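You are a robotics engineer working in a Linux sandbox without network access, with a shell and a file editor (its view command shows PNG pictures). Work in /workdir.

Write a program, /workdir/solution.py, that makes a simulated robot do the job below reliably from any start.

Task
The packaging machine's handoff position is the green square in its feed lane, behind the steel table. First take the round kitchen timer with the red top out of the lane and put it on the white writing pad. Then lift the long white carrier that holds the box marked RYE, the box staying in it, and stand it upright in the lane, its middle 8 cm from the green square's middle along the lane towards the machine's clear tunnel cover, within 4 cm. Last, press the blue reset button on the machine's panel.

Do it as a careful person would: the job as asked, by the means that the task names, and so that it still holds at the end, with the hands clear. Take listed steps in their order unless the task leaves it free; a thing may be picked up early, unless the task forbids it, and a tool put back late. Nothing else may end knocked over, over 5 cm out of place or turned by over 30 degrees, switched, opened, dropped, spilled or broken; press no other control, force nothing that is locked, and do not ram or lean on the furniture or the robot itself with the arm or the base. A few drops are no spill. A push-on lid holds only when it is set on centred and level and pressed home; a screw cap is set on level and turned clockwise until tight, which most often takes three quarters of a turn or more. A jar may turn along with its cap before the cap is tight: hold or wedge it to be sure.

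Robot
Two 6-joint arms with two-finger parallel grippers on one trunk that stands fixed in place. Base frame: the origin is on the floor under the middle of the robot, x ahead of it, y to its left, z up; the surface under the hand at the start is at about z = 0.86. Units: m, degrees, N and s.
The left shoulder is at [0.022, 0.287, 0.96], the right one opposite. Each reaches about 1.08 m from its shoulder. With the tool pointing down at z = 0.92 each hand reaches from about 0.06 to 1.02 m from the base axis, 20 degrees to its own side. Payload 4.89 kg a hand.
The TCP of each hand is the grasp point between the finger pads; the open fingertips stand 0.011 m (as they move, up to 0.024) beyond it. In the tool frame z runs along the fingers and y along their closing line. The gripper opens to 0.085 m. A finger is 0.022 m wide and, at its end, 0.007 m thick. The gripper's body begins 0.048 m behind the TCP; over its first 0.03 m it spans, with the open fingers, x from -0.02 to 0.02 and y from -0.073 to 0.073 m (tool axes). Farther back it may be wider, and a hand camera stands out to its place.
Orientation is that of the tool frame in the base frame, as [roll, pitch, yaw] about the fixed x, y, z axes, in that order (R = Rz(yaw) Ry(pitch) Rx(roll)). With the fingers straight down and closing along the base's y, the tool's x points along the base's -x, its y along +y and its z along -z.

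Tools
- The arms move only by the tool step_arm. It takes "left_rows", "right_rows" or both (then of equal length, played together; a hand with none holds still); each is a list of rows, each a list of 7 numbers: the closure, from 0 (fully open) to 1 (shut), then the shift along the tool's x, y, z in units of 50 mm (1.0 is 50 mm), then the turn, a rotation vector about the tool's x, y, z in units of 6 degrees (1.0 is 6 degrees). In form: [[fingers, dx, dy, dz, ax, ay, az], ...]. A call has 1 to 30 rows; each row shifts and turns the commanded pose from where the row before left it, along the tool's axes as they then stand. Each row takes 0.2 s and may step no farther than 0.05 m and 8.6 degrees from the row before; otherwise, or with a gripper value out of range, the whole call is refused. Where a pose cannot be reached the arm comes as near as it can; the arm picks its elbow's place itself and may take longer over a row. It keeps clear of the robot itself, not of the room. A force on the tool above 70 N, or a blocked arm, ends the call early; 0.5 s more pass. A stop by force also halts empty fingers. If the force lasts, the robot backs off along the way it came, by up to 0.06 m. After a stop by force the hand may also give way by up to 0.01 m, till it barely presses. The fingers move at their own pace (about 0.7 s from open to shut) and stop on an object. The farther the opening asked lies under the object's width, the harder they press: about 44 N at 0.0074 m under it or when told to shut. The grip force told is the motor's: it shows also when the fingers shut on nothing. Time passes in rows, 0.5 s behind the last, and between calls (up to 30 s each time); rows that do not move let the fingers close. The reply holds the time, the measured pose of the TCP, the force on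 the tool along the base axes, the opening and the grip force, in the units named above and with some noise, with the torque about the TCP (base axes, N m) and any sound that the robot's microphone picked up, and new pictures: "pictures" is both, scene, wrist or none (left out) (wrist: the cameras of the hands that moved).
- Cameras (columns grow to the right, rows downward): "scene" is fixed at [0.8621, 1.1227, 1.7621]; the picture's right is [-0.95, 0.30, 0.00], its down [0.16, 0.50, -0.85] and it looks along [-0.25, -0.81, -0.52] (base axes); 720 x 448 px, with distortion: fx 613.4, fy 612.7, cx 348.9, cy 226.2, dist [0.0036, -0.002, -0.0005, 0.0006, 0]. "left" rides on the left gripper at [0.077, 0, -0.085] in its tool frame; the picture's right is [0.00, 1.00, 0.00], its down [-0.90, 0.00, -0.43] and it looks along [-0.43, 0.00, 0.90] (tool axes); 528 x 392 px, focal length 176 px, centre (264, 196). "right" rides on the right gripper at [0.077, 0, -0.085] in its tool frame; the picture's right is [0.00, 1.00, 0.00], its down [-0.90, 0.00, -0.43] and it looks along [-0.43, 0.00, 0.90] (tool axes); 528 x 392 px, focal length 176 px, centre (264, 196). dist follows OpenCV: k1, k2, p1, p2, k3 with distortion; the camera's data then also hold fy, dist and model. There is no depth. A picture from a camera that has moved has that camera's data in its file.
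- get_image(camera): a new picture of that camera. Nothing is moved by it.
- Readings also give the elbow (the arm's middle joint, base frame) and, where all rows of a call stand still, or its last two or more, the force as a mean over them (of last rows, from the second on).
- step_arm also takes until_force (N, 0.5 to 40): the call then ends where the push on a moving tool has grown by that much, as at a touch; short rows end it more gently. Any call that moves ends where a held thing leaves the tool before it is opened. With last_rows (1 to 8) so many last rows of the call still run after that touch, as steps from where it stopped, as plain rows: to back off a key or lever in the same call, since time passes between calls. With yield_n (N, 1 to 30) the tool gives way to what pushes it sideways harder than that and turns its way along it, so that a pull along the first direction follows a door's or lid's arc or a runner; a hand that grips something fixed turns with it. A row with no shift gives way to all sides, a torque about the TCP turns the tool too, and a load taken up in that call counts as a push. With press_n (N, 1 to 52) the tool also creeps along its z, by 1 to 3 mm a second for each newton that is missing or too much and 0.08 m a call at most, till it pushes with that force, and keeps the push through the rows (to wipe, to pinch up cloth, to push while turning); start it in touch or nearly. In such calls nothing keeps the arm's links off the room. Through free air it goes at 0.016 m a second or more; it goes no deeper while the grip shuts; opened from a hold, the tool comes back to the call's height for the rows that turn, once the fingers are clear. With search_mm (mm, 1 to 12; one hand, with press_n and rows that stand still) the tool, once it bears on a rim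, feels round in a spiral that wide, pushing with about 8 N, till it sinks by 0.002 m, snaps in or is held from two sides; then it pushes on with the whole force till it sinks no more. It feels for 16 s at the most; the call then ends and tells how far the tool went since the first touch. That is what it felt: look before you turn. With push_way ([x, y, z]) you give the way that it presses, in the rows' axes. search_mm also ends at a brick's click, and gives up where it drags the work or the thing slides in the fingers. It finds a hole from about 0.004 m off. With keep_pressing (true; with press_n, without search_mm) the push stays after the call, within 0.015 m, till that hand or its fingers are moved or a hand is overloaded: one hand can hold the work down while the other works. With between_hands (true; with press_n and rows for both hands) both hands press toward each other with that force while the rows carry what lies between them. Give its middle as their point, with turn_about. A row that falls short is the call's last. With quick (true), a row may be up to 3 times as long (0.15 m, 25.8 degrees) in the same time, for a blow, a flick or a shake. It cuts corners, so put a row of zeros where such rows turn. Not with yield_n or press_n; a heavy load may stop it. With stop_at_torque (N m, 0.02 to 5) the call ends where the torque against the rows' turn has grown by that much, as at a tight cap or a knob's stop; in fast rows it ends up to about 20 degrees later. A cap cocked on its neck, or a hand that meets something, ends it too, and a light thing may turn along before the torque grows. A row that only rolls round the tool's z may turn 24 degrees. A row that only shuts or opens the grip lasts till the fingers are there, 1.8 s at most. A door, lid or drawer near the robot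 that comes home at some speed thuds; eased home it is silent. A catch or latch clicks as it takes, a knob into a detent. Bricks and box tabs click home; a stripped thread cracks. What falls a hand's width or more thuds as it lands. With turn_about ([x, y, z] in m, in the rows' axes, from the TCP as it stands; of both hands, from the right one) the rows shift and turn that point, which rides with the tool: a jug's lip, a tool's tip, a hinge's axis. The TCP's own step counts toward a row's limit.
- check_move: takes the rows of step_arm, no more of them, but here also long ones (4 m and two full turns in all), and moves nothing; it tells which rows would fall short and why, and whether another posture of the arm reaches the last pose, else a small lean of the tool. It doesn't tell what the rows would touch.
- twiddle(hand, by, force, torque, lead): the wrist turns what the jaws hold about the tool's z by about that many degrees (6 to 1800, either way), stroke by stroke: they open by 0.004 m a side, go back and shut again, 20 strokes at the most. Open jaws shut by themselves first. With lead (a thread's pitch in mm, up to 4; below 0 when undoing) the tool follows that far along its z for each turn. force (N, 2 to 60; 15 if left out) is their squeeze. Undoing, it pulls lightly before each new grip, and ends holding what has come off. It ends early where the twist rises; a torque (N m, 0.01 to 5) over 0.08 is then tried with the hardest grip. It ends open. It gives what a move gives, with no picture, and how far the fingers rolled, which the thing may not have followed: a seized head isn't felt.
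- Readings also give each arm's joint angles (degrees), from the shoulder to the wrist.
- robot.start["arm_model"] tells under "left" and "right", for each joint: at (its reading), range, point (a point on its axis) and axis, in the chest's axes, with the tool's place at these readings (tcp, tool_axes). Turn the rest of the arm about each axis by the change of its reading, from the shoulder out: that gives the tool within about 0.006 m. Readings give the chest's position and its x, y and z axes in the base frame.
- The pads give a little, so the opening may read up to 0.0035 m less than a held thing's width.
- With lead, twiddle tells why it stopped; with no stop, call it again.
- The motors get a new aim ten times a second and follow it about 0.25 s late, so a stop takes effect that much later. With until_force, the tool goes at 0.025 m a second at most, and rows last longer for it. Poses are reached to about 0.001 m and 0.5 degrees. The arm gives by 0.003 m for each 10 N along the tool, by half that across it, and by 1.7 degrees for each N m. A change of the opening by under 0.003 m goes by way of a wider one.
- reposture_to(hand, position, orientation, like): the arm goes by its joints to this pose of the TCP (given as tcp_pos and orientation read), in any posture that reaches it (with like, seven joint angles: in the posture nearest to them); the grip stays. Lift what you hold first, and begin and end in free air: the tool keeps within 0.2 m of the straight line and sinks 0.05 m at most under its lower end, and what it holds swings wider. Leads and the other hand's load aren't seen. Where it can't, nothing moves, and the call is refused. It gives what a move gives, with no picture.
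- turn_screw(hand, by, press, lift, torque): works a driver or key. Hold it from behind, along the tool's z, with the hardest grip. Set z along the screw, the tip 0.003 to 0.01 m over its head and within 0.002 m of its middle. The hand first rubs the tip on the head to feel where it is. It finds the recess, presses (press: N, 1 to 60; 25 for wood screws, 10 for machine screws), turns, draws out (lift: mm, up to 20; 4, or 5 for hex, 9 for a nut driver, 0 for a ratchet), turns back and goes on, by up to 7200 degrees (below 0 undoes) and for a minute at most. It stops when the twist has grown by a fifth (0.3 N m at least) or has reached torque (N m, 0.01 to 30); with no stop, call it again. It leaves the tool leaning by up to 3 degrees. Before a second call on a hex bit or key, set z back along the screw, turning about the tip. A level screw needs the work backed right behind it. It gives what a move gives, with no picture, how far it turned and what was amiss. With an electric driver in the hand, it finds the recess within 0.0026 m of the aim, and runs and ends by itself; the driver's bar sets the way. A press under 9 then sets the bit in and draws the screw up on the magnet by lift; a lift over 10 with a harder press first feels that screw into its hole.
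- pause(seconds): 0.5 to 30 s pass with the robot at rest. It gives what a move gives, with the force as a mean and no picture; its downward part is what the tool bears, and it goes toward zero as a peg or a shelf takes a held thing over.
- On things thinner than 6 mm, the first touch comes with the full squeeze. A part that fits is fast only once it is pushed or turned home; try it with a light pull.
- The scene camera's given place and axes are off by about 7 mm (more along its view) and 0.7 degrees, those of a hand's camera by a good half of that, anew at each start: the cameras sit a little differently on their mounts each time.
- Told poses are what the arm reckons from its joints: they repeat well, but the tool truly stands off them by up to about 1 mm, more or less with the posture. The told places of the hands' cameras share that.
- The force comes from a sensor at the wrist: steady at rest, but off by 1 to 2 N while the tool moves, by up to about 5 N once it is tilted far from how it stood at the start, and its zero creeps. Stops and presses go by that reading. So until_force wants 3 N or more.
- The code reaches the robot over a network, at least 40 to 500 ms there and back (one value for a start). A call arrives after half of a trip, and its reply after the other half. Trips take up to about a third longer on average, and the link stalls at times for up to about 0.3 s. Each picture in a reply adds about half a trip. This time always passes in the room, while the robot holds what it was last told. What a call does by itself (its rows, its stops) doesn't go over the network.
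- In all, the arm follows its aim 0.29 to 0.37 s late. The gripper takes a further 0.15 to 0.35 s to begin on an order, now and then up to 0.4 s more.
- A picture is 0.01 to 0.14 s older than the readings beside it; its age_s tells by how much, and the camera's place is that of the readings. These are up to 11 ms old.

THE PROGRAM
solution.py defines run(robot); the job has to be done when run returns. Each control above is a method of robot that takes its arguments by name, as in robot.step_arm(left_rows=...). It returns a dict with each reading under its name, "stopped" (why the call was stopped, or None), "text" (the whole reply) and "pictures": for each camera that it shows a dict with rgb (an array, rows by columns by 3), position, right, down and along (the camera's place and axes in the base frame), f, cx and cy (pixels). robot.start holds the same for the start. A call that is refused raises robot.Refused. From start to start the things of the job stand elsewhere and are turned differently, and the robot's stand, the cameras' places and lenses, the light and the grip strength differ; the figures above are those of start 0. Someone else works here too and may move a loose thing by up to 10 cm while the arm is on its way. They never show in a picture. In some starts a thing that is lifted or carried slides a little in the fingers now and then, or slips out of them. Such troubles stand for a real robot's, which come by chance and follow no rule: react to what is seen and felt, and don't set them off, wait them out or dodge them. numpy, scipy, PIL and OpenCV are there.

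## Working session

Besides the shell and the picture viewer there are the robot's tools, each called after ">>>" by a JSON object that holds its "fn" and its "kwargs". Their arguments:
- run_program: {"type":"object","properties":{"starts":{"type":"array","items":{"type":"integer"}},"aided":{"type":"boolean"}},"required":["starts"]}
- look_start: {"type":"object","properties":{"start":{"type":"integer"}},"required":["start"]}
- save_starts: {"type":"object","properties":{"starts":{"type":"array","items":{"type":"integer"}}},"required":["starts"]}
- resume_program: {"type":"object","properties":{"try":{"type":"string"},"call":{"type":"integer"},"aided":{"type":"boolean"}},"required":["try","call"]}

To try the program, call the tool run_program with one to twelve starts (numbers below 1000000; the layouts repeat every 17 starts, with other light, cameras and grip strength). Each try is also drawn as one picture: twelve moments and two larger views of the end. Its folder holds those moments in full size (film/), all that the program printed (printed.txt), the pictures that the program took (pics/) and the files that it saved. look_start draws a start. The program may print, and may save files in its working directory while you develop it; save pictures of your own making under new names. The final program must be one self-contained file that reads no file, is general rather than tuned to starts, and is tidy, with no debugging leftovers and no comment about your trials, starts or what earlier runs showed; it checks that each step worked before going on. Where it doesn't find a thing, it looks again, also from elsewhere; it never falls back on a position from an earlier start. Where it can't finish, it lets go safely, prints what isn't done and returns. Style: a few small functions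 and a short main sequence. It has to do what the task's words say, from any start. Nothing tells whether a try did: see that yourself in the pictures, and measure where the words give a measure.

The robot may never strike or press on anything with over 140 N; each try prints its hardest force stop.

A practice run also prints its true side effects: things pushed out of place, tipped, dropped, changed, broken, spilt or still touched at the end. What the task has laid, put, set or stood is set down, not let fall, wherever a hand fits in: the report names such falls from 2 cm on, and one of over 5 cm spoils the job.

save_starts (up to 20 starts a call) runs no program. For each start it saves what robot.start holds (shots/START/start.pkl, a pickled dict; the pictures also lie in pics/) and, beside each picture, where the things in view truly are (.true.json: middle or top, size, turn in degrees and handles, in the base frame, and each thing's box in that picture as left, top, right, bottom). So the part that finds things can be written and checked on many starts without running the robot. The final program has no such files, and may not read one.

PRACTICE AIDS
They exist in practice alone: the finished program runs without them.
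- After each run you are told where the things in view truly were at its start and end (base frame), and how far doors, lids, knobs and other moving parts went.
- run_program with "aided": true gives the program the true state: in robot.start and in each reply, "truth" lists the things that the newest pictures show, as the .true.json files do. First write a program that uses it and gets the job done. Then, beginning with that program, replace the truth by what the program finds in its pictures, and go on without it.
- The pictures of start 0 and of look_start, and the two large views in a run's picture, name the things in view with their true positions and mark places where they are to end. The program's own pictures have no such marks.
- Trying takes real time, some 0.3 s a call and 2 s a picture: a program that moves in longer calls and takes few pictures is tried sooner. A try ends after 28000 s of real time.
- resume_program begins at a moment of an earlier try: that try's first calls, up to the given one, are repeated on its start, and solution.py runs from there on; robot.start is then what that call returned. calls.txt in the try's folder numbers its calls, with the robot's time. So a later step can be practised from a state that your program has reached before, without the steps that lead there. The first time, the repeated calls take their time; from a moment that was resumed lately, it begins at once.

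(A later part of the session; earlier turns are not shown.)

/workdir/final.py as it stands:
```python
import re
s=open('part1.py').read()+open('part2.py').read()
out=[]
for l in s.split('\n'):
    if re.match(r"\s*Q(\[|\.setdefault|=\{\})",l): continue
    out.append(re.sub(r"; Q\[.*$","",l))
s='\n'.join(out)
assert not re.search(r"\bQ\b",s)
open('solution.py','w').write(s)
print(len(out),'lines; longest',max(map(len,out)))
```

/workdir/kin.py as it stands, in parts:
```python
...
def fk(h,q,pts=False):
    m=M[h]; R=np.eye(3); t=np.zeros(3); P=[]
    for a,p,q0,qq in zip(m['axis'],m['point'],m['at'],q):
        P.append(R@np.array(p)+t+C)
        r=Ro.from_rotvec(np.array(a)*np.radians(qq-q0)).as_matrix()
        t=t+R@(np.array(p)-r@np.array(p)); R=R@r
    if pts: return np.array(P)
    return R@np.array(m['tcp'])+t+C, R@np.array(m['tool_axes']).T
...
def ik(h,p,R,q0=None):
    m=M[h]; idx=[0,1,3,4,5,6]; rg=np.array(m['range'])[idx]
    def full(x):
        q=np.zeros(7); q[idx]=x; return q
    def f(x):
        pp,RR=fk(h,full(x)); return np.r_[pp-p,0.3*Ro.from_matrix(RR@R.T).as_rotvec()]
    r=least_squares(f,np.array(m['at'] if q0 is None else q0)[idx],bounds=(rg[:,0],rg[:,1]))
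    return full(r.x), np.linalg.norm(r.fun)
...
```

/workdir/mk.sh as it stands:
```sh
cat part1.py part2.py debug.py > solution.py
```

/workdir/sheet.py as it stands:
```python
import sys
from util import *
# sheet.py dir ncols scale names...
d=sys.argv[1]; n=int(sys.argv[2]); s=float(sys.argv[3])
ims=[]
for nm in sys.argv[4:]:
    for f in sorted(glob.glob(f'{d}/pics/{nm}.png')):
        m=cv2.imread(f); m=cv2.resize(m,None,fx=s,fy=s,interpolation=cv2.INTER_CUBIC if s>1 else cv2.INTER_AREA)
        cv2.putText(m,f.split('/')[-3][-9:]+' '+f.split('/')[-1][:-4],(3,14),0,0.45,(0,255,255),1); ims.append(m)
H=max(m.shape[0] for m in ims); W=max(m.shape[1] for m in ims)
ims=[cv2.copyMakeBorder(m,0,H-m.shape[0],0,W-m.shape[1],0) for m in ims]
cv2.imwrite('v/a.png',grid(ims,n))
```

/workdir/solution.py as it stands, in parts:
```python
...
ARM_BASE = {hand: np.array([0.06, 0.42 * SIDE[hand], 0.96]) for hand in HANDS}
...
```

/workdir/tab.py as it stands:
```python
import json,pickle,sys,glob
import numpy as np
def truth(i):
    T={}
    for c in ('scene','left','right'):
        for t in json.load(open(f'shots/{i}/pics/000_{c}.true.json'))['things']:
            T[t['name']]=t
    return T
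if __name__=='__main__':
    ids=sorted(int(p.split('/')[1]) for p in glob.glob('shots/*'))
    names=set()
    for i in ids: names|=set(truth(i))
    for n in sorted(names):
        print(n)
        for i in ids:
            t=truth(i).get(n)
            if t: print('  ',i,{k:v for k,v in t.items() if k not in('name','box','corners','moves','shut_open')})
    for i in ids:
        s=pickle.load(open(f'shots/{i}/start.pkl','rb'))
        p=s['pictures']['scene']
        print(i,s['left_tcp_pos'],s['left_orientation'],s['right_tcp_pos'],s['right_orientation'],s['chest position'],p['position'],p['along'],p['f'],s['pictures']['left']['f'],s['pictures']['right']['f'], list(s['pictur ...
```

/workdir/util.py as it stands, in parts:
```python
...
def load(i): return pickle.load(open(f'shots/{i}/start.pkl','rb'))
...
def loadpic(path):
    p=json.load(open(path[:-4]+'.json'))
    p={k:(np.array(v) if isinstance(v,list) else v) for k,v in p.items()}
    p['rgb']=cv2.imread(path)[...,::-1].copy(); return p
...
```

```bash
cd /workdir && cat debug.py lay.py && sh mk.sh
```

```text
# ---- development logging
_run = run
def run(robot):
    import traceback
    np.set_printoptions(precision=4, suppress=True, linewidth=250)
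    log = open('log.txt', 'w'); T = {}; n = [0]
    def say(*a): print(*a, file=log, flush=True)
    def truth(r):
        for t in r.get('truth', []):
            k = t['name']
            if k not in ('dial',) and 'centre' in t and k in T and (np.abs(np.subtract(t['centre'], T[k]['centre'])).max() > 0.0015):
                say('         TRUE', k, t['centre'], t.get('yaw'), t.get('tilt'))
            T[k] = t
    truth(robot.start)
    for h in HANDS:
        if h not in robot.start['pictures']: robot.start['pictures'][h] = robot.get_image(camera=h)['pictures'][h]
    class R:
        start = robot.start; Refused = robot.Refused
        def __getattr__(s, name):
            def call(**kw):
                r = getattr(robot, name)(**kw); n[0] += 1
                if name in ('step_arm', 'pause'):
                    for h in HANDS:
                        if h + '_rows' in kw or name == 'pause':
                            say(n[0], r['t'], h[0], r[h + '_tcp_pos'], np.round(r[h + '_orientation']).astype(int), 'F', r[h + '_wrist_force'], 'M', r[h + '_moment'], 'w', r[h + '_width'], r[h + '_gripper_force'])
                    for l in r['text'].split('\n'):
                        if not l.startswith(('t:', 'left_', 'right_', 'chest', 'left joints', 'right joints')): say('     !', l[:110])
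                elif name == 'check_move':
                    if 'fall short' in r['text']: say(n[0], 'check', r['text'][:130])
                else: say(n[0], name, kw)
                truth(r)
                return r
            return call
    def wrap(name, tn):
        f = globals()[name]
        def g(*a, **k):
            Q.clear(); p = f(*a, **k); t = T.get(tn); e = ''
            if t and p is not None:
                c = t['handles'][0] if 'handles' in t else t.get('centre', t.get('top'))
                e = 'ERR %s' % ((p[:3] - c)[:3 if len(p) == 3 else 2] * 1000).round(1)
            say('   ', name, p if tn else '', {k: np.round(np.array(v, float), 3).tolist() for k, v in Q.items()}, e); return p
        globals()[name] = g
    for a in (('find_lane', 'packaging machine handoff position'), ('find_timer', 'kitchen timer'), ('find_pad', 'writing pad'), ('find_carrier', 'walled loaf carrier'), ('find_button', 'packaging machine reset button'), ('roomy_grip', None), ('timer_is_at', None)): wrap(*a)
    _run(R())


# ---- lay the timer on its side first (development only)
def _lay(rig, lane, x, dy, yaw):
    global STANDING_GRIPS
    keep = STANDING_GRIPS; tops = obstacles([], lane)
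    for _ in range(3):
        timer = seek(rig, "right", "the timer", lambda view: find_timer(view, lane), lane)
        if lying(timer): break
        STANDING_GRIPS = (0.03,), [(40, h) for h in range(0, 360, 5)]
        ok = pick_timer(rig, "right", timer, lane, tops, []); STANDING_GRIPS = keep
        if ok:
            rig.shift(["right"], 0.05 * UP)
            rig.move({"right": (np.array([0.84, lane[1], 1.0]), tool(40))}, 0.025)
            for dx in np.arange(0, 0.12, 0.01):
                t = np.r_[placed(upright([x - dx, lane[1] + dy], 0.931, yaw), [-0.03, 0, 0]), 0, 90, yaw]
                axes = max((axes_of(t) @ tool(40, s) for s in (-22, 22)), key=lambda a: a[0, 2]); tcp = placed(t, 0.03 * UP)
                if rig.reaches("right", (tcp + 0.05 * UP, axes), tcp[2]): break
            if rig.move({"right": (tcp + 0.05 * UP, axes)}, 0.025):
                rig.move({"right": (tcp + 0.008 * UP, axes)}, 0.01)
        rig.grip(["right"], WIDE_OPEN); rig.shift(["right"], 0.05 * UP); rig.shift(["right"], [-0.1, 0, 0.08])
    print('laid', timer)
_mt = move_timer
def move_timer(rig, lane, pad, carrier):
    _lay(rig, lane, *CASES['%.4f' % rig.robot.start['left_tcp_pos'][0]])
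    return _mt(rig, lane, pad, carrier)
```

>>> {"fn": "resume_program", "kwargs": {"try": "040_start336", "call": 51, "aided": true}}

```text
start 336: the program ran to its end; ended at 430 s after 198 calls; force stops 0; side effects: none; picture: runs/041_start336/film.png
truly, at the start (base frame, m): kitchen timer middle [0.912, -0.311, 0.917], turned 22.0 degrees; writing pad middle [0.322, 0.043, 0.864], turned 40.0 degrees; walled loaf carrier middle [0.545, -0.146, 0.929], turned 0.0 degrees; packaging machine handoff position top [0.88, -0.27, 0.9], turned -90.0 degrees; packaging machine reset button middle [1.054, -0.03, 1.04], slid to -0.0 (shut 0.0, open 0.004); small white bread box middle [0.62, 0.216, 0.915], turned -92.0 degrees; small rye bread box middle [0.55, -0.144, 0.92], turned -90.0 degrees
truly, at the end (base frame, m): kitchen timer middle [0.323, 0.04, 0.885], turned -152.0 degrees; writing pad middle [0.322, 0.043, 0.864], turned 40.0 degrees; walled loaf carrier middle [0.878, -0.19, 0.969], turned 0.0 degrees; packaging machine reset button middle [1.054, -0.03, 1.04], slid to -0.0 (shut 0.0, open 0.004); bread block middle [0.6, -0.6, 0.919]; tunnel guard lid middle [0.749, 0.55, 1.039], turned to 1.9 degrees (shut 0.0, open 195.0)
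truly, parts that move: packaging machine reset button slides from 0 (shut) to 4 (open) mm: -0 at the start, -0 to 3.4 on the way, -0 at the end; tunnel guard lid turns from 0 (shut) to 195 (open) degrees: -0 at the start, -0 to 2 on the way, 1.9 at the end; dial turns from 0 (shut) to 355 (open) degrees: 0 at the start, 0 to 5.8 on the way, 1 at the end; packaging machine emergency stop slides from 0 (shut) to 8 (open) mm: 0 at the start, 0 to 0 on the way, 0 at the end; packaging machine start button slides from 0 (shut) to 4 (open) mm: -0 at the start, -0 to -0 on the way, -0 at the end; feed pusher slides from 0 (shut) to 1280 (open) mm: 0 at the start, 0 to 0 on the way, 0 at the end; packaging machine stop button slides from 0 (shut) to 4 (open) mm: -0 at the start, -0 to -0 on the way, -0 at the end; counter clear button slides from 0 (shut) to 4 (open) mm: -0 at the start, -0 to -0 on the way, -0 at the end
```

```bash
cd /workdir && python3 final.py && sed -n 1,190p runs/041_start336/log.txt | cut -c1-230
```

```text
804 lines; longest 116
1 84.5 l [0.4501, 0.5504, 1.2198] [180   0 180] F [-0.1, 0.2, -0.8] M [-0.05, 0.0, 0.0] w 0.0851 0.1
2 get_image {'camera': 'scene'}
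    find_pad [ 0.3432  0.0515  0.868   0.      0.     37.9786] {'pad': [1.49, 1.04, 0.91, 0.73]} ERR [21.2  8.5]
3 87.7 r [0.3029, 0.0514, 1.1612] [ 180    8 -180] F [0.7, 0.0, -0.3] M [0.0, 0.09, 0.01] w 0.0851 0.0
4 get_image {'camera': 'right'}
    find_pad [ 0.324   0.0431  0.868   0.      0.     39.6759] {'pad': [2.29, 1.55]} ERR [2.  0.1]
5 get_image {'camera': 'scene'}
    find_carrier [ 0.5625 -0.1367  0.86    0.      0.      0.0781] {'rye': [0.222], 'carrier': [0.554]} ERR [17.5  9.3]
6 91.4 r [0.5218, -0.1377, 1.1589] [-180    8  180] F [-0.8, 0.1, -0.7] M [-0.03, -0.12, -0.01] w 0.0851 0.0
7 get_image {'camera': 'right'}
    find_carrier [ 0.5464 -0.1445  0.86    0.      0.     -0.2448] {'rye': [0.22], 'carrier': [0.722]} ERR [1.4 1.5]
8 get_image {'camera': 'scene'}
    find_lane [ 0.8908 -0.2589  0.9     0.      0.      0.006 ] {'lane': 0.555} ERR [10.8 11.1]
9 95.3 r [0.8196, -0.2581, 1.1603] [-180    8  180] F [-0.3, 1.0, 0.5] M [-0.14, -0.03, -0.02] w 0.0851 0.0
10 get_image {'camera': 'right'}
    find_lane [ 0.8822 -0.27    0.9     0.      0.     -0.2065] {'lane': 0.773} ERR [2.2 0. ]
11 96.9 r [0.82, -0.2701, 1.1605] [-180    8  180] F [-0.5, 1.2, -0.6] M [-0.16, -0.07, -0.02] w 0.0851 0.1
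12 get_image {'camera': 'right'}
    find_timer None {'timer': [[0.079, 0.516, 0.254, 0.002], [0.064, 0.371, 0.21, 0.002]]} 
13 get_image {'camera': 'scene'}
    find_timer [ 0.6968  0.1287  0.895   0.     90.     25.7971] {'timer': [[0.609, 0.829, 0.162, 0.065], [0.147, 0.057, 0.055, 0.485]]} ERR [-1.2  1.7]
14 101.8 r [0.6216, 0.0935, 1.2188] [ 180    8 -180] F [-0.6, 0.4, -0.2] M [-0.04, -0.1, 0.0] w 0.0851 0.1
15 get_image {'camera': 'right'}
    find_timer None {} 
16 get_image {'camera': 'scene'}
    find_timer [ 0.6978  0.1261  0.895   0.     90.     27.8124] {'timer': [[0.613, 0.84, 0.172, 0.064], [0.148, 0.059, 0.054, 0.491]]} ERR [-0.2 -0.9]
17 104.8 r [0.7191, 0.0533, 1.1503] [180   8 180] F [0.6, 0.6, -0.3] M [-0.08, 0.07, 0.0] w 0.0851 0.0
18 get_image {'camera': 'right'}
    find_timer [ 0.6852  0.1211  0.895   0.     90.     17.6174] {'timer': [[0.051, 0.613, 0.02, 0.03], [0.018, -0.06, 0.176, 0.244]]} ERR [-12.8  -5.9]
19 109.9 r [0.4502, -0.5505, 1.2209] [ 180    0 -180] F [-0.3, 1.1, 0.8] M [-0.16, -0.04, -0.01] w 0.0851 0.1
20 113.2 l [0.6458, 0.1217, 1.1598] [ 180    8 -180] F [0.4, 0.4, -0.5] M [-0.04, 0.06, -0.02] w 0.0851 0.1
21 get_image {'camera': 'left'}
22 115.6 l [0.8304, 0.1502, 1.0499] [-180   15 -180] F [-0.7, 0.5, -1.2] M [-0.04, -0.1, -0.01] w 0.0851 0.0
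23 get_image {'camera': 'left'}
    find_timer [ 0.6823  0.1187  0.895   0.     90.     26.5282] {'timer': [[0.202, 0.789, 0.646, 0.0]]} ERR [-15.7  -8.3]
    roomy_grip  {'room': [1.162, 0.03, 70.0]} 
25 119.1 l [0.709, 0.1334, 1.0504] [ 163  -19 -148] F [0.4, -0.5, -1.5] M [0.03, 0.11, -0.02] w 0.0851 0.0
26 123.9 l [0.7097, 0.1319, 0.9632] [ 163  -19 -148] F [0.4, -1.0, 0.9] M [0.07, 0.01, -0.04] w 0.0851 0.1
     ! stopped in row 20 (left hand): the force on the tool changed by as much as was asked; the commanded pose now l
27 125.3 l [0.7097, 0.1319, 0.9633] [ 163  -19 -148] F [0.8, -1.1, 0.6] M [0.08, 0.05, -0.03] w 0.0851 0.2
28 127.2 l [0.7085, 0.1316, 1.0793] [ 163  -19 -148] F [0.2, 0.0, -0.7] M [-0.07, 0.03, 0.01] w 0.0851 0.1
29 129.4 l [0.6704, 0.1319, 1.1602] [ 180    8 -180] F [-0.4, 0.2, -0.9] M [0.0, -0.05, 0.0] w 0.0851 0.0
30 get_image {'camera': 'left'}
    find_timer [ 0.6829  0.1173  0.895   0.     90.     26.3841] {'timer': [[0.055, 0.63, 0.031, 0.091], [0.101, 0.036, 0.111, 0.462]]} ERR [-15.1  -9.7]
31 131.4 l [0.6432, 0.1174, 1.1595] [180   8 180] F [-0.3, -0.2, -0.3] M [0.05, -0.01, 0.01] w 0.0851 0.1
32 get_image {'camera': 'left'}
33 133.8 l [0.8218, 0.1621, 1.051] [-180   15 -180] F [-0.4, -0.4, -0.8] M [0.09, -0.06, 0.01] w 0.0851 0.0
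34 get_image {'camera': 'left'}
    find_timer [ 0.683   0.1176  0.895   0.     90.     26.5022] {'timer': [[0.216, 0.71, 0.603, 0.003]]} ERR [-15.   -9.4]
    roomy_grip  {'room': [1.179, 0.03, 115.0]} 
36 137.1 l [0.7103, 0.1312, 1.0492] [ 180   25 -154] F [0.6, 0.2, -0.6] M [0.07, 0.09, 0.02] w 0.0851 0.1
37 142.4 l [0.7109, 0.1314, 0.9486] [ 180   25 -154] F [0.8, -1.2, 0.8] M [0.22, 0.04, 0.0] w 0.0851 0.0
     ! stopped in row 23 (left hand): the force on the tool changed by as much as was asked; the commanded pose now l
         TRUE small white bread box [0.613, 0.217, 0.915] -94.0 0
38 143.8 l [0.7109, 0.1315, 0.9489] [ 180   25 -154] F [0.4, -0.8, 0.4] M [0.22, -0.04, -0.01] w 0.0851 0.5
39 145.8 l [0.7092, 0.1317, 1.0794] [ 180   25 -154] F [0.0, 0.1, -1.7] M [0.1, -0.06, 0.0] w 0.0851 0.0
40 147.7 l [0.6708, 0.1307, 1.1605] [-180    8 -180] F [0.0, 0.7, -1.6] M [-0.07, -0.02, -0.02] w 0.0851 0.1
41 get_image {'camera': 'left'}
    find_timer [ 0.6816  0.1196  0.895   0.     90.     23.1177] {'timer': [[0.06, 0.638, 0.036, 0.052], [0.101, 0.036, 0.111, 0.455]]} ERR [-16.4  -7.4]
42 149.7 l [0.6414, 0.1208, 1.1591] [180   8 180] F [0.1, -0.6, -1.3] M [0.11, 0.02, 0.01] w 0.0851 0.0
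43 get_image {'camera': 'left'}
44 152.1 l [0.8231, 0.1583, 1.0503] [-180   15 -180] F [-0.5, 0.0, -0.4] M [0.04, -0.04, 0.0] w 0.0851 0.0
45 get_image {'camera': 'left'}
    find_timer [ 0.6824  0.1188  0.895   0.     90.     26.3249] {'timer': [[0.218, 0.722, 0.623, 0.005]]} ERR [-15.6  -8.2]
46 check left hand would fall short: row 1 (row 1: joint 3 at its end (1 is at the shoulder); short by 0.012 m and 8.0 degrees; another pos
    roomy_grip  {'room': [1.042, 0.03, 55.0]} 
48 155.8 l [0.71, 0.1325, 1.0504] [-161  -33 -164] F [0.3, 0.7, -0.1] M [-0.17, 0.02, 0.0] w 0.0851 0.0
49 161.7 l [0.7063, 0.1301, 0.9781] [-160  -32 -165] F [0.5, 1.0, -0.1] M [-0.2, 0.06, -0.01] w 0.0851 0.1
     ! the left forearm leant on something, up to 81 N
     ! hardest press of base, trunk or arm so far: 50 N
     ! stops so far: 1
     ! stopped in row 22 (left hand): the arm was blocked (forearm on something outside); the commanded pose is now t
         TRUE tunnel guard lid [0.749, 0.55, 1.039] None None
50 163.1 l [0.7064, 0.1302, 0.9782] [-160  -32 -165] F [-0.4, 0.9, 0.3] M [-0.16, -0.08, 0.05] w 0.0851 0.0
     ! hardest press of base, trunk or arm so far: 50 N
     ! stops so far: 1
51 165.0 l [0.7063, 0.1304, 1.0798] [-160  -32 -165] F [-0.1, 1.0, -1.1] M [-0.27, 0.03, 0.02] w 0.0851 0.0
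     ! hardest press of base, trunk or arm so far: 50 N
     ! stops so far: 1
52 167.2 l [0.6663, 0.1306, 1.1603] [180   8 180] F [0.4, -0.1, -0.8] M [0.04, 0.07, -0.01] w 0.0851 0.1
     ! hardest press of base, trunk or arm so far: 50 N
     ! stops so far: 1
53 get_image {'camera': 'left'}
    find_timer [ 0.6823  0.1183  0.895   0.     90.     24.7304] {'timer': [[0.06, 0.638, 0.034, 0.055], [0.101, 0.122, 0.038, 0.471]]} ERR [-15.7  -8.7]
54 169.2 l [0.6419, 0.1183, 1.1596] [-180    8  180] F [-0.3, 0.5, 0.0] M [-0.04, 0.0, -0.01] w 0.0851 0.1
     ! hardest press of base, trunk or arm so far: 50 N
     ! stops so far: 1
55 get_image {'camera': 'left'}
56 171.7 l [0.8238, 0.1599, 1.0505] [-180   15 -180] F [-0.1, 0.4, -0.3] M [-0.02, 0.02, -0.02] w 0.0851 0.0
     ! hardest press of base, trunk or arm so far: 50 N
     ! stops so far: 1
57 get_image {'camera': 'left'}
    find_timer [ 0.6835  0.1166  0.895   0.     90.     26.6399] {'timer': [[0.206, 0.759, 0.63, 0.006]]} ERR [-14.5 -10.4]
    roomy_grip  {'room': [1.116, 0.03, 90.0]} 
59 175.1 l [0.7098, 0.1297, 1.0491] [-180    0 -153] F [0.4, -0.3, -0.8] M [0.03, 0.08, -0.01] w 0.0851 0.0
     ! hardest press of base, trunk or arm so far: 50 N
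     ! stops so far: 1
60 181.0 l [0.7106, 0.1291, 0.9339] [ 179    0 -154] F [0.7, -1.0, 2.2] M [0.14, 0.16, 0.01] w 0.0851 0.5
     ! hardest press of base, trunk or arm so far: 50 N
     ! stops so far: 1
     ! stopped in row 26 (left hand): the force on the tool changed by as much as was asked; the commanded pose now l
61 182.5 l [0.7106, 0.1291, 0.934] [ 179    0 -154] F [0.8, -1.0, 1.6] M [0.19, 0.15, 0.0] w 0.0851 0.1
     ! hardest press of base, trunk or arm so far: 50 N
     ! stops so far: 1
62 184.5 l [0.7099, 0.1306, 1.0789] [ 180    0 -154] F [0.1, 0.2, -0.6] M [-0.01, 0.04, -0.01] w 0.0851 0.1
     ! hardest press of base, trunk or arm so far: 50 N
     ! stops so far: 1
63 186.2 l [0.6702, 0.1303, 1.16] [180   8 180] F [0.0, -0.2, -1.1] M [0.06, -0.01, 0.0] w 0.0851 0.0
     ! hardest press of base, trunk or arm so far: 50 N
     ! stops so far: 1
64 get_image {'camera': 'left'}
    find_timer [ 0.6821  0.1174  0.895   0.     90.     24.321 ] {'timer': [[0.062, 0.668, 0.048, 0.051], [0.101, 0.111, 0.037, 0.459]]} ERR [-15.9  -9.6]
65 188.4 l [0.6422, 0.1168, 1.1606] [-180    8 -180] F [0.3, -0.4, -0.3] M [0.07, 0.06, 0.01] w 0.0851 0.1
     ! hardest press of base, trunk or arm so far: 50 N
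     ! stops so far: 1
66 get_image {'camera': 'left'}
67 190.8 l [0.823, 0.1583, 1.0507] [180  15 180] F [-0.2, 0.8, -0.2] M [-0.08, 0.0, -0.04] w 0.0851 0.1
     ! hardest press of base, trunk or arm so far: 50 N
     ! stops so far: 1
68 get_image {'camera': 'left'}
    find_timer [ 0.6823  0.1189  0.895   0.     90.     26.5533] {'timer': [[0.206, 0.758, 0.643, 0.003]]} ERR [-15.7  -8.1]
    roomy_grip  {'room': [2.104, 0.03, 90.0]} 
70 194.2 l [0.7092, 0.1329, 1.0491] [ 164    0 -154] F [0.8, -0.7, -1.4] M [0.15, 0.12, 0.04] w 0.0851 0.1
     ! hardest press of base, trunk or arm so far: 50 N
     ! stops so far: 1
71 201.0 l [0.7098, 0.1324, 0.899] [ 164    0 -153] F [-0.1, -0.3, -0.9] M [0.05, -0.01, 0.02] w 0.0851 0.1
     ! hardest press of base, trunk or arm so far: 50 N
     ! stops so far: 1
72 202.1 l [0.7096, 0.1322, 0.8939] [ 164    0 -153] F [0.7, -0.8, -1.1] M [0.15, 0.1, 0.04] w 0.0851 0.0
     ! hardest press of base, trunk or arm so far: 50 N
     ! stops so far: 1
73 204.1 l [0.7096, 0.1322, 0.8942] [ 164    0 -153] F [0.3, -0.9, -0.9] M [0.16, 0.05, 0.03] w 0.0611 29.8
     ! hardest press of base, trunk or arm so far: 50 N
     ! stops so far: 1
74 206.8 l [0.7098, 0.1316, 1.0496] [ 164    0 -153] F [0.3, -1.2, -0.9] M [0.19, 0.04, 0.0] w 0.0 23.8
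     ! hardest press of base, trunk or arm so far: 50 N
     ! stops so far: 1
     ! stopped in row 7 (left hand): the held thing left the tool; the commanded pose is now the measured one
         TRUE kitchen timer [0.695, 0.124, 0.877] -138.0 0
75 208.5 l [0.7099, 0.1316, 1.0495] [ 164    0 -153] F [0.6, -1.0, -0.6] M [0.16, 0.07, 0.01] w 0.0 24.3
75 208.5 r [0.4504, -0.55, 1.2207] [-180    0 -180] F [-0.1, 0.6, 0.1] M [-0.08, -0.01, 0.0] w 0.0851 0.1
     ! hardest press of base, trunk or arm so far: 50 N
     ! stops so far: 1
76 210.8 l [0.7099, 0.1316, 1.0495] [ 164    0 -153] F [0.3, -0.6, -0.9] M [0.1, 0.04, 0.01] w 0.0851 0.2
     ! hardest press of base, trunk or arm so far: 50 N
     ! stops so far: 1
77 212.0 l [0.71, 0.1315, 1.0805] [ 164    0 -153] F [0.2, -0.8, -1.2] M [0.14, 0.03, -0.01] w 0.0851 0.1
     ! hardest press of base, trunk or arm so far: 50 N
     ! stops so far: 1
78 213.9 l [0.6697, 0.1311, 1.1598] [ 180    8 -180] F [0.2, -0.2, -1.2] M [0.05, 0.03, 0.0] w 0.0851 0.1
     ! hardest press of base, trunk or arm so far: 50 N
     ! stops so far: 1
79 get_image {'camera': 'left'}
    find_timer [0.6937 0.1219 0.864  0.     0.     0.    ] {'timer': [[0.987, 0.0, 0.0, 0.112], [0.101, 0.102, 0.037, 0.461]]} ERR [-1.3 -2.1]
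80 215.6 l [0.6543, 0.1224, 1.1603] [-180    8  180] F [0.2, 0.4, -0.5] M [-0.02, 0.05, -0.01] w 0.0851 0.1
     ! hardest press of base, trunk or arm so far: 50 N
     ! stops so far: 1
81 get_image {'camera': 'left'}
82 217.7 l [0.7427, 0.1219, 1.0499] [-180   14 -180] F [-0.9, 0.6, -0.3] M [-0.04, -0.11, -0.02] w 0.0851 0.0
     ! hardest press of base, trunk or arm so far: 50 N
     ! stops so far: 1
83 get_image {'camera': 'left'}
    find_timer [0.6938 0.1219 0.864  0.     0.     0.    ] {'timer': [[0.993, 0.0, 0.0, 0.093]]} ERR [-1.2 -2.1]
    roomy_grip  {'room': [-0.005, 0.021, 15.0]} 
85 222.2 l [0.6931, 0.122, 1.0492] [-180   15  -95] F [0.3, -1.3, -1.5] M [0.25, 0.02, 0.03] w 0.0851 0.1
     ! hardest press of base, trunk or arm so far: 50 N
     ! stops so far: 1
86 229.1 l [0.6937, 0.1221, 0.8997] [180  15 -95] F [0.2, -0.3, -0.9] M [0.08, 0.01, 0.03] w 0.0851 0.1
     ! hardest press of base, trunk or arm so far: 50 N
     ! stops so far: 1
         TRUE kitchen timer [0.701, 0.027, 0.877] -139.0 0
87 230.5 l [0.694, 0.1222, 0.8851] [180  15 -95] F [0.6, -0.7, -0.6] M [0.13, 0.09, 0.05] w 0.0851 0.1
     ! hardest press of base, trunk or arm so far: 50 N
     ! stops so far: 1
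88 get_image {'camera': 'left'}
    timer_is_at  {'at': [-0.087, 0.232, 0.051, -0.004, -0.002, 0.036, 0.019, -0.018, -0.017]} 
89 232.3 l [0.6941, 0.1222, 0.8853] [180  15 -95] F [0.2, -0.4, -0.9] M [0.1, 0.02, 0.03] w 0.0851 0.0
     ! hardest press of base, trunk or arm so far: 50 N
     ! stops so far: 1
90 234.7 l [0.6937, 0.1223, 1.0796] [180  15 -95] F [-0.6, 0.0, -1.3] M [0.07, -0.09, -0.02] w 0.0851 0.2
     ! hardest press of base, trunk or arm so far: 50 N
     ! stops so far: 1
91 238.2 l [0.6541, 0.123, 1.1601] [-180    8 -180] F [0.2, -0.5, -0.5] M [0.1, 0.03, 0.01] w 0.0851 0.1
     ! hardest press of base, trunk or arm so far: 50 N
     ! stops so far: 1
92 get_image {'camera': 'left'}
    find_timer [0.6995 0.0263 0.864  0.     0.     0.    ] {'timer': [[0.984, 0.0, 0.0, 0.0], [0.099, 0.149, 0.038, 0.478]]} ERR [-1.5 -0.7]
93 240.5 l [0.6599, 0.026, 1.1601] [-180    8 -180] F [0.3, -0.2, -1.0] M [0.05, 0.04, 0.02] w 0.0851 0.1
     ! hardest press of base, trunk or arm so far: 50 N
     ! stops so far: 1
```

View /workdir/runs/041_start336/film.png

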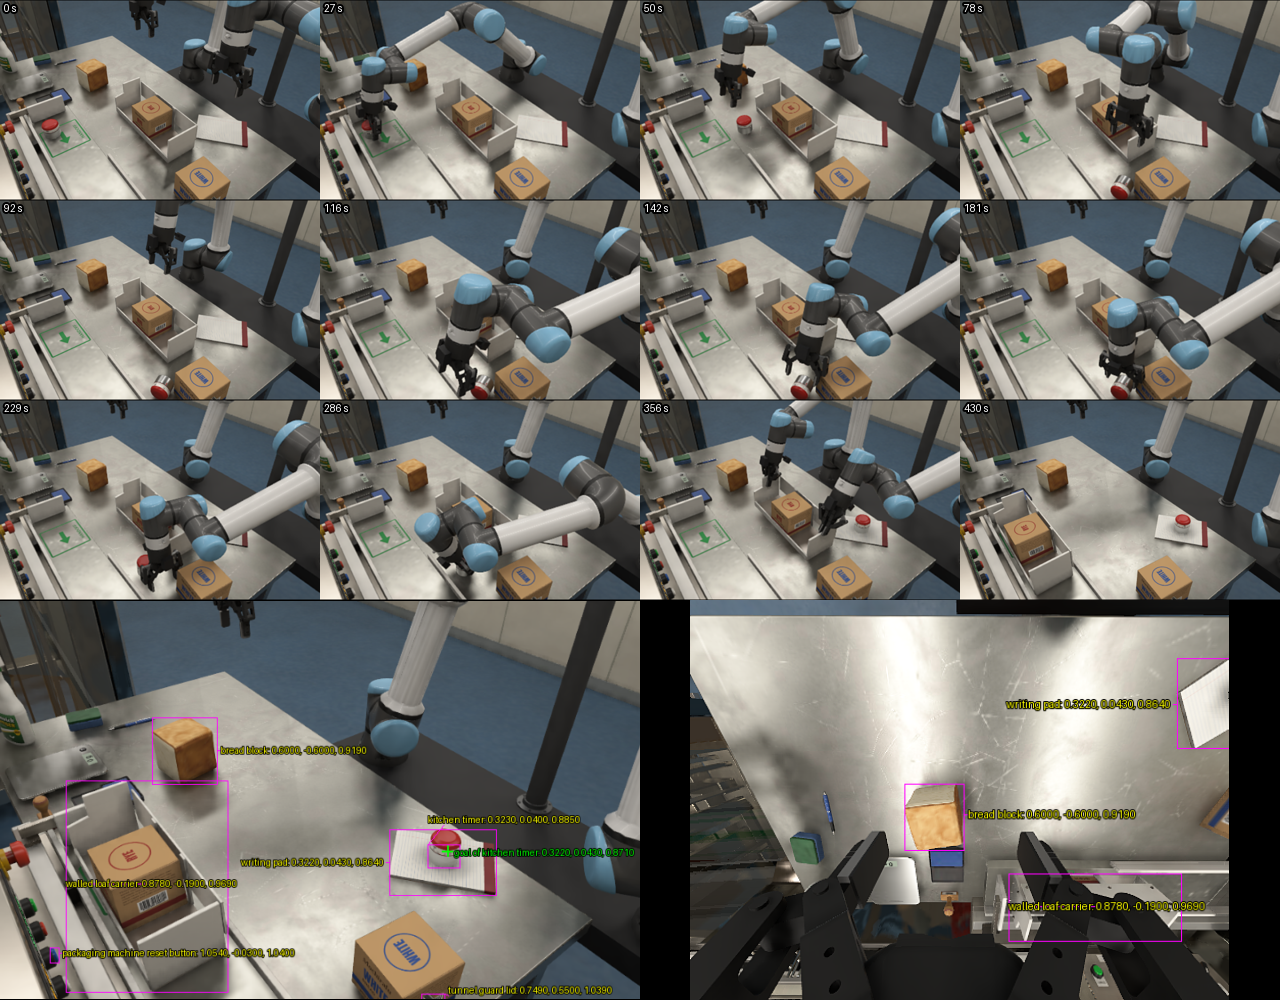

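```bash
cd /workdir && cat kin.py util.py | head -90; python3 - <<'E'
import json,glob
for s in (0,13,5):
  for f in sorted(glob.glob(f'shots/{s}/pics/*.true.json')):
    T=json.load(open(f))
    T=T if isinstance(T,list) else T.get('things',T)
    for t in T:
        if 'tunnel' in t['name'] or 'handoff' in t['name']: print(s,f[-22:],t)
E
python3 sheet.py runs/040_start336 2 1.3 069_left 072_left 000_left 065_right; grep -c "leant" runs/*/log.txt | grep -v ":0"
```

```text
from util import *
from scipy.spatial.transform import Rotation as Ro
from scipy.optimize import least_squares
S=load(0); M=S['arm_model']; C=np.array(S['chest position'])
def fk(h,q,pts=False):
    m=M[h]; R=np.eye(3); t=np.zeros(3); P=[]
    for a,p,q0,qq in zip(m['axis'],m['point'],m['at'],q):
        P.append(R@np.array(p)+t+C)
        r=Ro.from_rotvec(np.array(a)*np.radians(qq-q0)).as_matrix()
        t=t+R@(np.array(p)-r@np.array(p)); R=R@r
    if pts: return np.array(P)
    return R@np.array(m['tcp'])+t+C, R@np.array(m['tool_axes']).T
def tool(tilt=0,head=0,roll=0):
    return (Ro.from_euler('z',head,degrees=True)*Ro.from_euler('y',180-tilt,degrees=True)*Ro.from_euler('z',roll,degrees=True)).as_matrix()
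def ik(h,p,R,q0=None):
    m=M[h]; idx=[0,1,3,4,5,6]; rg=np.array(m['range'])[idx]
    def full(x):
        q=np.zeros(7); q[idx]=x; return q
    def f(x):
        pp,RR=fk(h,full(x)); return np.r_[pp-p,0.3*Ro.from_matrix(RR@R.T).as_rotvec()]
    r=least_squares(f,np.array(m['at'] if q0 is None else q0)[idx],bounds=(rg[:,0],rg[:,1]))
    return full(r.x), np.linalg.norm(r.fun)
if __name__=='__main__':
    np.set_printoptions(precision=3,suppress=True,linewidth=200)
    for h,p in [('left',[0.87,-0.047,1.0]),('left',[0.87,-0.047,1.08]),('left',[0.87,-0.1,1.08]),('right',[0.85,-0.183,1.09]),('right',[0.917,-0.19,0.92]),('right',[0.917,-0.1,0.92]),('right',[0.917,0.0,0.92]),('right',[0.917,-0.19,1.05]),('right',[0.28,0.23,0.89]),('right',[0.3,-0.1,0.89]),('left',[0.45,-0.12,0.96]),('right',[0.42,-0.45,0.97]),('left',[1.04,-0.08,1.05]),('right',[1.04,-0.08,1.05]),('right',[1.04,0.02,1.05]),('left',[1.04,0.02,1.05]),('left',[1.04,0.17,1.05])]:
        print(h,p)
        for t in (0,15,25,35,45,55):
            q,e=ik(h,np.array(p),tool(t)); print('    ',t,np.round(q),round(e,4))
import pickle,cv2,numpy as np,json,glob
from tab import truth
def load(i): return pickle.load(open(f'shots/{i}/start.pkl','rb'))
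def proj(p,X):
    X=np.atleast_2d(np.asarray(X,float))-p['position']
    R=np.array([p['right'],p['down'],p['along']])
    c=X@R.T
    x,y=c[...,0]/c[...,2],c[...,1]/c[...,2]
    if 'dist' in p:
        k1,k2,p1,p2,k3=p['dist']; r=x*x+y*y; g=1+k1*r+k2*r*r+k3*r**3
        x,y=x*g+2*p1*x*y+p2*(r+2*x*x),y*g+p1*(r+2*y*y)+2*p2*x*y
    return np.stack([p['f']*x+p['cx'],p.get('fy',p['f'])*y+p['cy']],-1)
def loadpic(path):
    p=json.load(open(path[:-4]+'.json'))
    p={k:(np.array(v) if isinstance(v,list) else v) for k,v in p.items()}
    p['rgb']=cv2.imread(path)[...,::-1].copy(); return p
def crop(p,X,half,size):
    u,v=proj(p,X)[0]
    s=size/(2*half)
    M=np.array([[s,0,-(u-half)*s],[0,s,-(v-half)*s]])
    return cv2.warpAffine(p['rgb'][...,::-1].copy(),M,(size,size),flags=cv2.INTER_CUBIC),M
def grid(ims,n):
    ims=list(ims)
    while len(ims)%n: ims.append(ims[0]*0)
    return np.vstack([np.hstack(ims[j:j+n]) for j in range(0,len(ims),n)])
0 ics/000_left.true.json {'name': 'packaging machine handoff position', 'top': [0.88, -0.22, 0.9], 'size': [0.164, 0.164], 'yaw': -90.0}
0 cs/000_right.true.json {'name': 'packaging machine handoff position', 'top': [0.88, -0.22, 0.9], 'size': [0.164, 0.164], 'yaw': -90.0}
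0 cs/000_scene.true.json {'name': 'packaging machine handoff position', 'top': [0.88, -0.22, 0.9], 'size': [0.164, 0.164], 'yaw': -90.0}
13 ics/000_left.true.json {'name': 'packaging machine handoff position', 'top': [0.88, -0.27, 0.9], 'size': [0.164, 0.164], 'yaw': -90.0}
13 cs/000_right.true.json {'name': 'packaging machine handoff position', 'top': [0.88, -0.27, 0.9], 'size': [0.164, 0.164], 'yaw': -90.0}
13 cs/000_scene.true.json {'name': 'packaging machine handoff position', 'top': [0.88, -0.27, 0.9], 'size': [0.164, 0.164], 'yaw': -90.0}
5 ics/000_left.true.json {'name': 'packaging machine handoff position', 'top': [0.88, -0.22, 0.9], 'size': [0.164, 0.164], 'yaw': -90.0}
5 cs/000_right.true.json {'name': 'packaging machine handoff position', 'top': [0.88, -0.22, 0.9], 'size': [0.164, 0.164], 'yaw': -90.0}
5 cs/000_scene.true.json {'name': 'packaging machine handoff position', 'top': [0.88, -0.22, 0.9], 'size': [0.164, 0.164], 'yaw': -90.0}
runs/037_start12/log.txt:2
runs/037_start7/log.txt:3
runs/041_start336/log.txt:1
```

View /workdir/v/a.png

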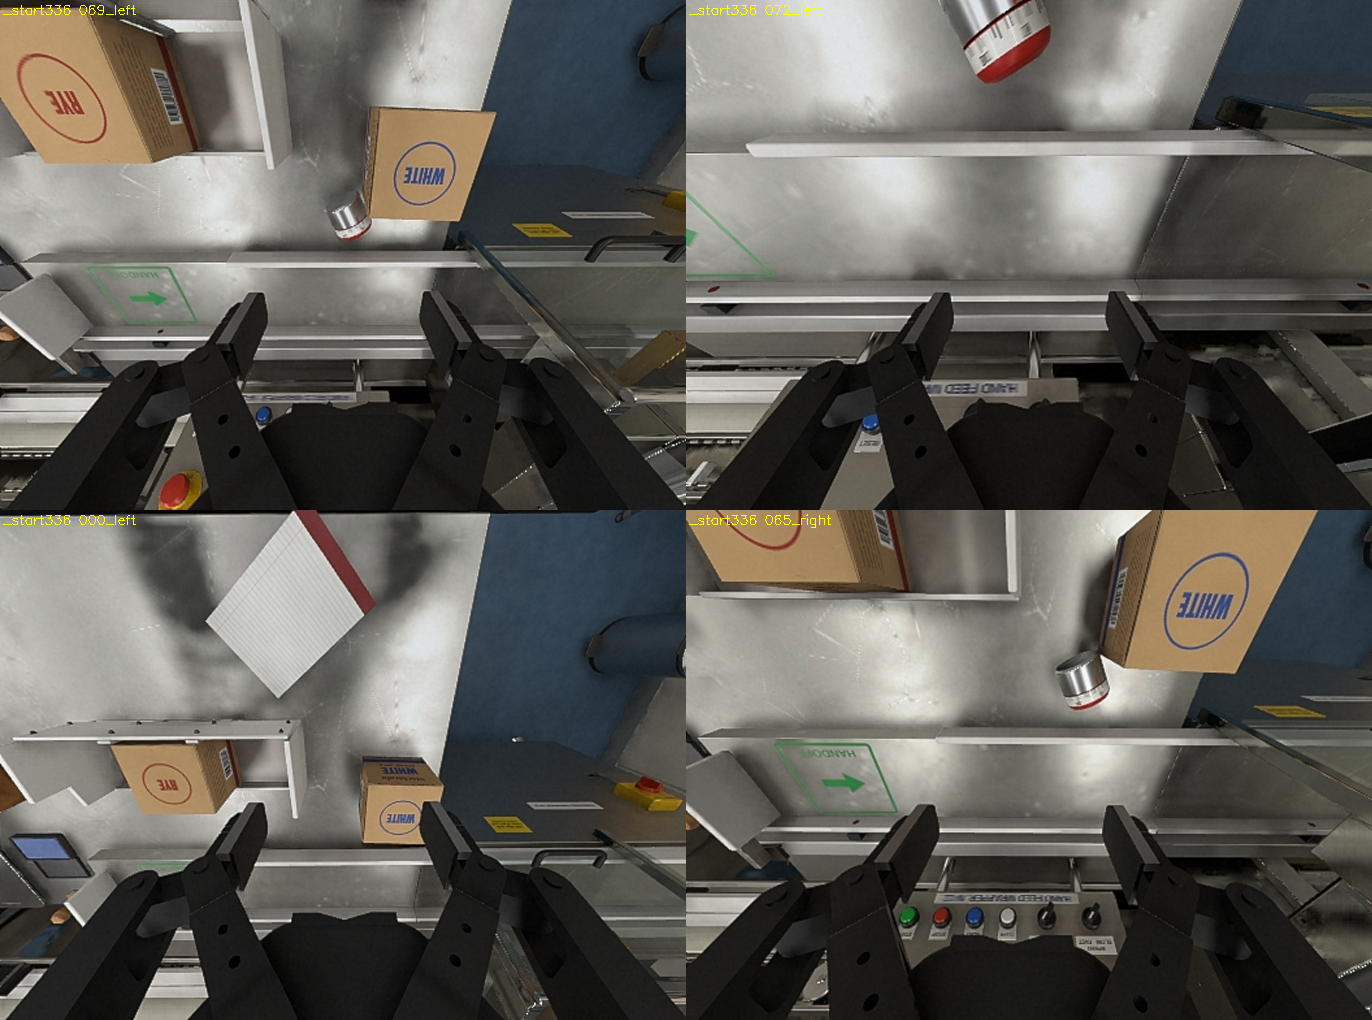

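```bash
cd /workdir && grep -B3 "leant" runs/037_start12/log.txt runs/037_start7/log.txt | cut -c1-200; python3 - <<'E'
from kin import *
import solution as so
np.set_printoptions(precision=3,suppress=True,linewidth=200)
def show(h,p,e):
    R=Ro.from_euler('xyz',e,degrees=True).as_matrix(); p=np.array(p)
    q,err=ik(h,p,R); print(q,err); print(fk(h,q,True))
    link=np.cross(np.cross(so.UP,p-so.ARM_BASE[h]),R[:,2]); print('model',p+0.1*link/np.linalg.norm(link)-0.242*R[:,2])
show('left',[0.7063,0.1301,0.9781],[-160,-32,-165])
show('left',[0.4428,0.17,1.2175],[180,0,180])
show('right',[0.4786,-0.2913,1.2226],[180,0,180])
def ray(n,u,v):
    p=loadpic(f'runs/040_start336/pics/{n}.png'); d=p['along']+p['right']*(u/1.3-p['cx'])/p['f']+p['down']*(v/1.3-p['cy'])/p['f']; return p['position'],d/np.linalg.norm(d)
for n,u,v in (('069_left',460,237),('072_left',1225-686,103),('065_right',1205-686,713-510),('000_left',450,852-510)):
    o,d=ray(n,u,v); print(n,[o+d*(z-o[2])/d[2] for z in (0.88,0.9,0.92)])
for n,u,v in (('069_left',618,405),('069_left',560,345),('069_left',500,275)):
    o,d=ray(n,u,v); print(n,o,[o+d*(y-o[1])/d[1] for y in (0.28,0.29,0.3)])
E
```

```text
runs/037_start12/log.txt-    roomy_grip  {'room': [-0.007, 0.03, 40.0]} 
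runs/037_start12/log.txt-16 22.3 r [0.8269, -0.4031, 1.0096] [180  40 140] F [0.4, 1.0, -0.1] M [-0.02, 0.03, -0.1] w 0.0851 0.2
runs/037_start12/log.txt-17 26.3 r [0.827, -0.4033, 0.9312] [-180   40  140] F [0.0, 1.0, 0.0] M [-0.02, 0.0, -0.07] w 0.0851 0.0
runs/037_start12/log.txt:     ! the right forearm leant on something, up to 6 N
runs/037_start12/log.txt-18 get_image {'camera': 'right'}
runs/037_start12/log.txt-    timer_is_at  {'at': [0.739, 0.874, 0.892, 1.01, 0.895, 0.787, 0.814, 0.689, 0.604]} 
runs/037_start12/log.txt-19 29.2 r [0.8267, -0.4033, 0.9319] [-180   40  140] F [0.6, 1.1, 3.0] M [0.03, 0.01, -0.1] w 0.0616 22.7
runs/037_start12/log.txt:     ! the right forearm leant on something, up to 10 N
--
runs/037_start7/log.txt-34 60.9 r [0.8407, -0.2198, 0.9993] [-180   40  179] F [-1.7, 0.1, -0.1] M [0.06, -0.17, -0.03] w 0.0 20.3
runs/037_start7/log.txt-36 66.8 r [0.8999, -0.2175, 0.9812] [148 -45  44] F [-2.1, -0.1, 0.3] M [0.08, -0.12, -0.03] w 0.0 20.0
runs/037_start7/log.txt-37 68.9 r [0.9011, -0.219, 0.9536] [148 -46  44] F [-2.7, 0.4, -0.1] M [0.03, -0.22, -0.08] w 0.0 19.6
runs/037_start7/log.txt:     ! the right forearm leant on something, up to 59 N
--
runs/037_start7/log.txt-     ! stops so far: 1
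runs/037_start7/log.txt-     ! stopped in row 5 (right hand): the arm was blocked (forearm on something outside); the commanded pose is now t
runs/037_start7/log.txt-38 71.6 r [0.901, -0.2192, 0.9538] [148 -46  44] F [-1.5, -0.1, -0.3] M [0.09, -0.13, -0.03] w 0.0853 0.1
runs/037_start7/log.txt:     ! the right forearm leant on something, up to 19 N
runs/037_start7/log.txt-     ! hardest press of base, trunk or arm so far: 45 N
runs/037_start7/log.txt-     ! stops so far: 1
runs/037_start7/log.txt-39 73.1 r [0.9008, -0.2189, 1.0026] [148 -46  44] F [-2.2, 0.1, -1.0] M [0.08, -0.27, -0.06] w 0.0853 0.0
runs/037_start7/log.txt:     ! the right forearm leant on something, up to 8 N
[ 3.438 40.212  0.    60.362 76.008 61.182 17.82 ] 2.794552818157429e-09
[[0.06  0.42  0.96 ]
 [0.052 0.282 0.96 ]
 [0.052 0.282 0.96 ]
 [0.333 0.397 1.284]
 [0.718 0.374 1.213]
 [0.711 0.247 1.213]
 [0.762 0.195 1.091]]
model [0.712 0.281 1.192]
[16.106 -6.373  0.    85.012 78.638 89.995 16.1  ] 1.8586732331869928e-13
[[0.06  0.42  0.96 ]
 [0.022 0.287 0.96 ]
 [0.022 0.287 0.96 ]
 [0.013 0.426 1.382]
 [0.382 0.32  1.46 ]
 [0.347 0.198 1.46 ]
 [0.443 0.17  1.36 ]]
model [0.359 0.225 1.46 ]
[-0.73  -8.903  0.    86.392 77.491 89.997 -0.736] 9.040207446188352e-14
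[[ 0.06  -0.42   0.96 ]
 [ 0.062 -0.282  0.96 ]
 [ 0.062 -0.282  0.96 ]
 [-0.006 -0.412  1.38 ]
 [ 0.377 -0.417  1.465]
 [ 0.379 -0.29   1.465]
 [ 0.479 -0.291  1.365]]
model [ 0.383 -0.321  1.465]
069_left [array([0.752, 0.327, 0.88 ]), array([0.741, 0.316, 0.9  ]), array([0.73 , 0.304, 0.92 ])]
072_left [array([0.764, 0.32 , 0.88 ]), array([0.761, 0.306, 0.9  ]), array([0.759, 0.292, 0.92 ])]
065_right [array([0.76 , 0.328, 0.88 ]), array([0.752, 0.312, 0.9  ]), array([0.745, 0.296, 0.92 ])]
000_left [array([0.787, 0.364, 0.88 ]), array([0.767, 0.352, 0.9  ]), array([0.746, 0.339, 0.92 ])]
069_left [0.558 0.121 1.233] [array([0.702, 0.28 , 1.17 ]), array([0.711, 0.29 , 1.167]), array([0.72 , 0.3  , 1.163])]
069_left [0.558 0.121 1.233] [array([0.704, 0.28 , 1.13 ]), array([0.713, 0.29 , 1.123]), array([0.723, 0.3  , 1.117])]
069_left [0.558 0.121 1.233] [array([0.701, 0.28 , 1.051]), array([0.71, 0.29, 1.04]), array([0.719, 0.3  , 1.029])]
```

```bash
cd /workdir && python3 - <<'E'
from kin import *
import solution as so
np.set_printoptions(precision=3,suppress=True,linewidth=200)
def show(h,p,e):
    R=Ro.from_euler('xyz',e,degrees=True).as_matrix(); p=np.array(p)
    q,err=ik(h,p,R); print(q,err); print(fk(h,q,True)[3:])
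show('right',[0.827,-0.4033,0.9312],[-180,40,140])
show('right',[0.9011,-0.219,0.9536],[148,-46,44])
import collections
for s in range(57):
  D={}
  for f in sorted(glob.glob(f'shots/{s}/pics/*.true.json')):
    T=json.load(open(f)); T=T if isinstance(T,list) else T.get('things',T)
    for t in T: D[t['name']]=t
  if s<17: print(s,D['packaging machine handoff position']['top'],D.get('packaging machine reset button',{}).get('centre'),D.get('tunnel guard lid'))
print(D.keys())
E
grep -h "tunnel guard lid" runs/*/log.txt | sort | uniq -c | head
```

```text
[ -1.536  36.275   0.     91.623 161.206 113.565  31.317] 7.228036217687244e-14
[[ 0.312 -0.42   1.303]
 [ 0.621 -0.428  1.062]
 [ 0.624 -0.301  1.062]
 [ 0.757 -0.345  1.04 ]]
[  4.977  44.407   0.     84.881 183.181  91.578 154.046] 6.423125800818938e-08
[[ 0.356 -0.387  1.264]
 [ 0.658 -0.361  1.015]
 [ 0.647 -0.234  1.015]
 [ 0.786 -0.225  1.037]]
0 [0.88, -0.22, 0.9] [1.054, 0.02, 1.04] None
1 [0.88, -0.27, 0.9] [1.054, -0.03, 1.04] None
2 [0.88, -0.32, 0.9] [1.054, -0.08, 1.04] None
3 [0.88, -0.27, 0.9] [1.054, -0.03, 1.04] None
4 [0.88, -0.27, 0.9] [1.054, -0.03, 1.04] None
5 [0.88, -0.22, 0.9] [1.054, 0.02, 1.04] None
6 [0.88, -0.27, 0.9] [1.054, -0.03, 1.04] None
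7 [0.88, -0.22, 0.9] [1.054, 0.02, 1.04] None
8 [0.88, -0.07, 0.9] [1.054, 0.17, 1.04] None
9 [0.88, -0.32, 0.9] [1.054, -0.08, 1.04] None
10 [0.88, -0.27, 0.9] [1.054, -0.03, 1.04] None
11 [0.88, -0.32, 0.9] [1.054, -0.08, 1.04] None
12 [0.88, -0.32, 0.9] [1.054, -0.08, 1.04] None
13 [0.88, -0.27, 0.9] [1.054, -0.03, 1.04] None
14 [0.88, -0.27, 0.9] [1.054, -0.03, 1.04] None
15 [0.88, -0.27, 0.9] [1.054, -0.03, 1.04] None
16 [0.88, -0.22, 0.9] [1.054, 0.02, 1.04] None
dict_keys(['kitchen timer', 'writing pad', 'walled loaf carrier', 'packaging machine handoff position', 'packaging machine reset button', 'small rye bread box', 'small white bread box'])
      1          TRUE tunnel guard lid [0.749, 0.55, 1.039] None None
```

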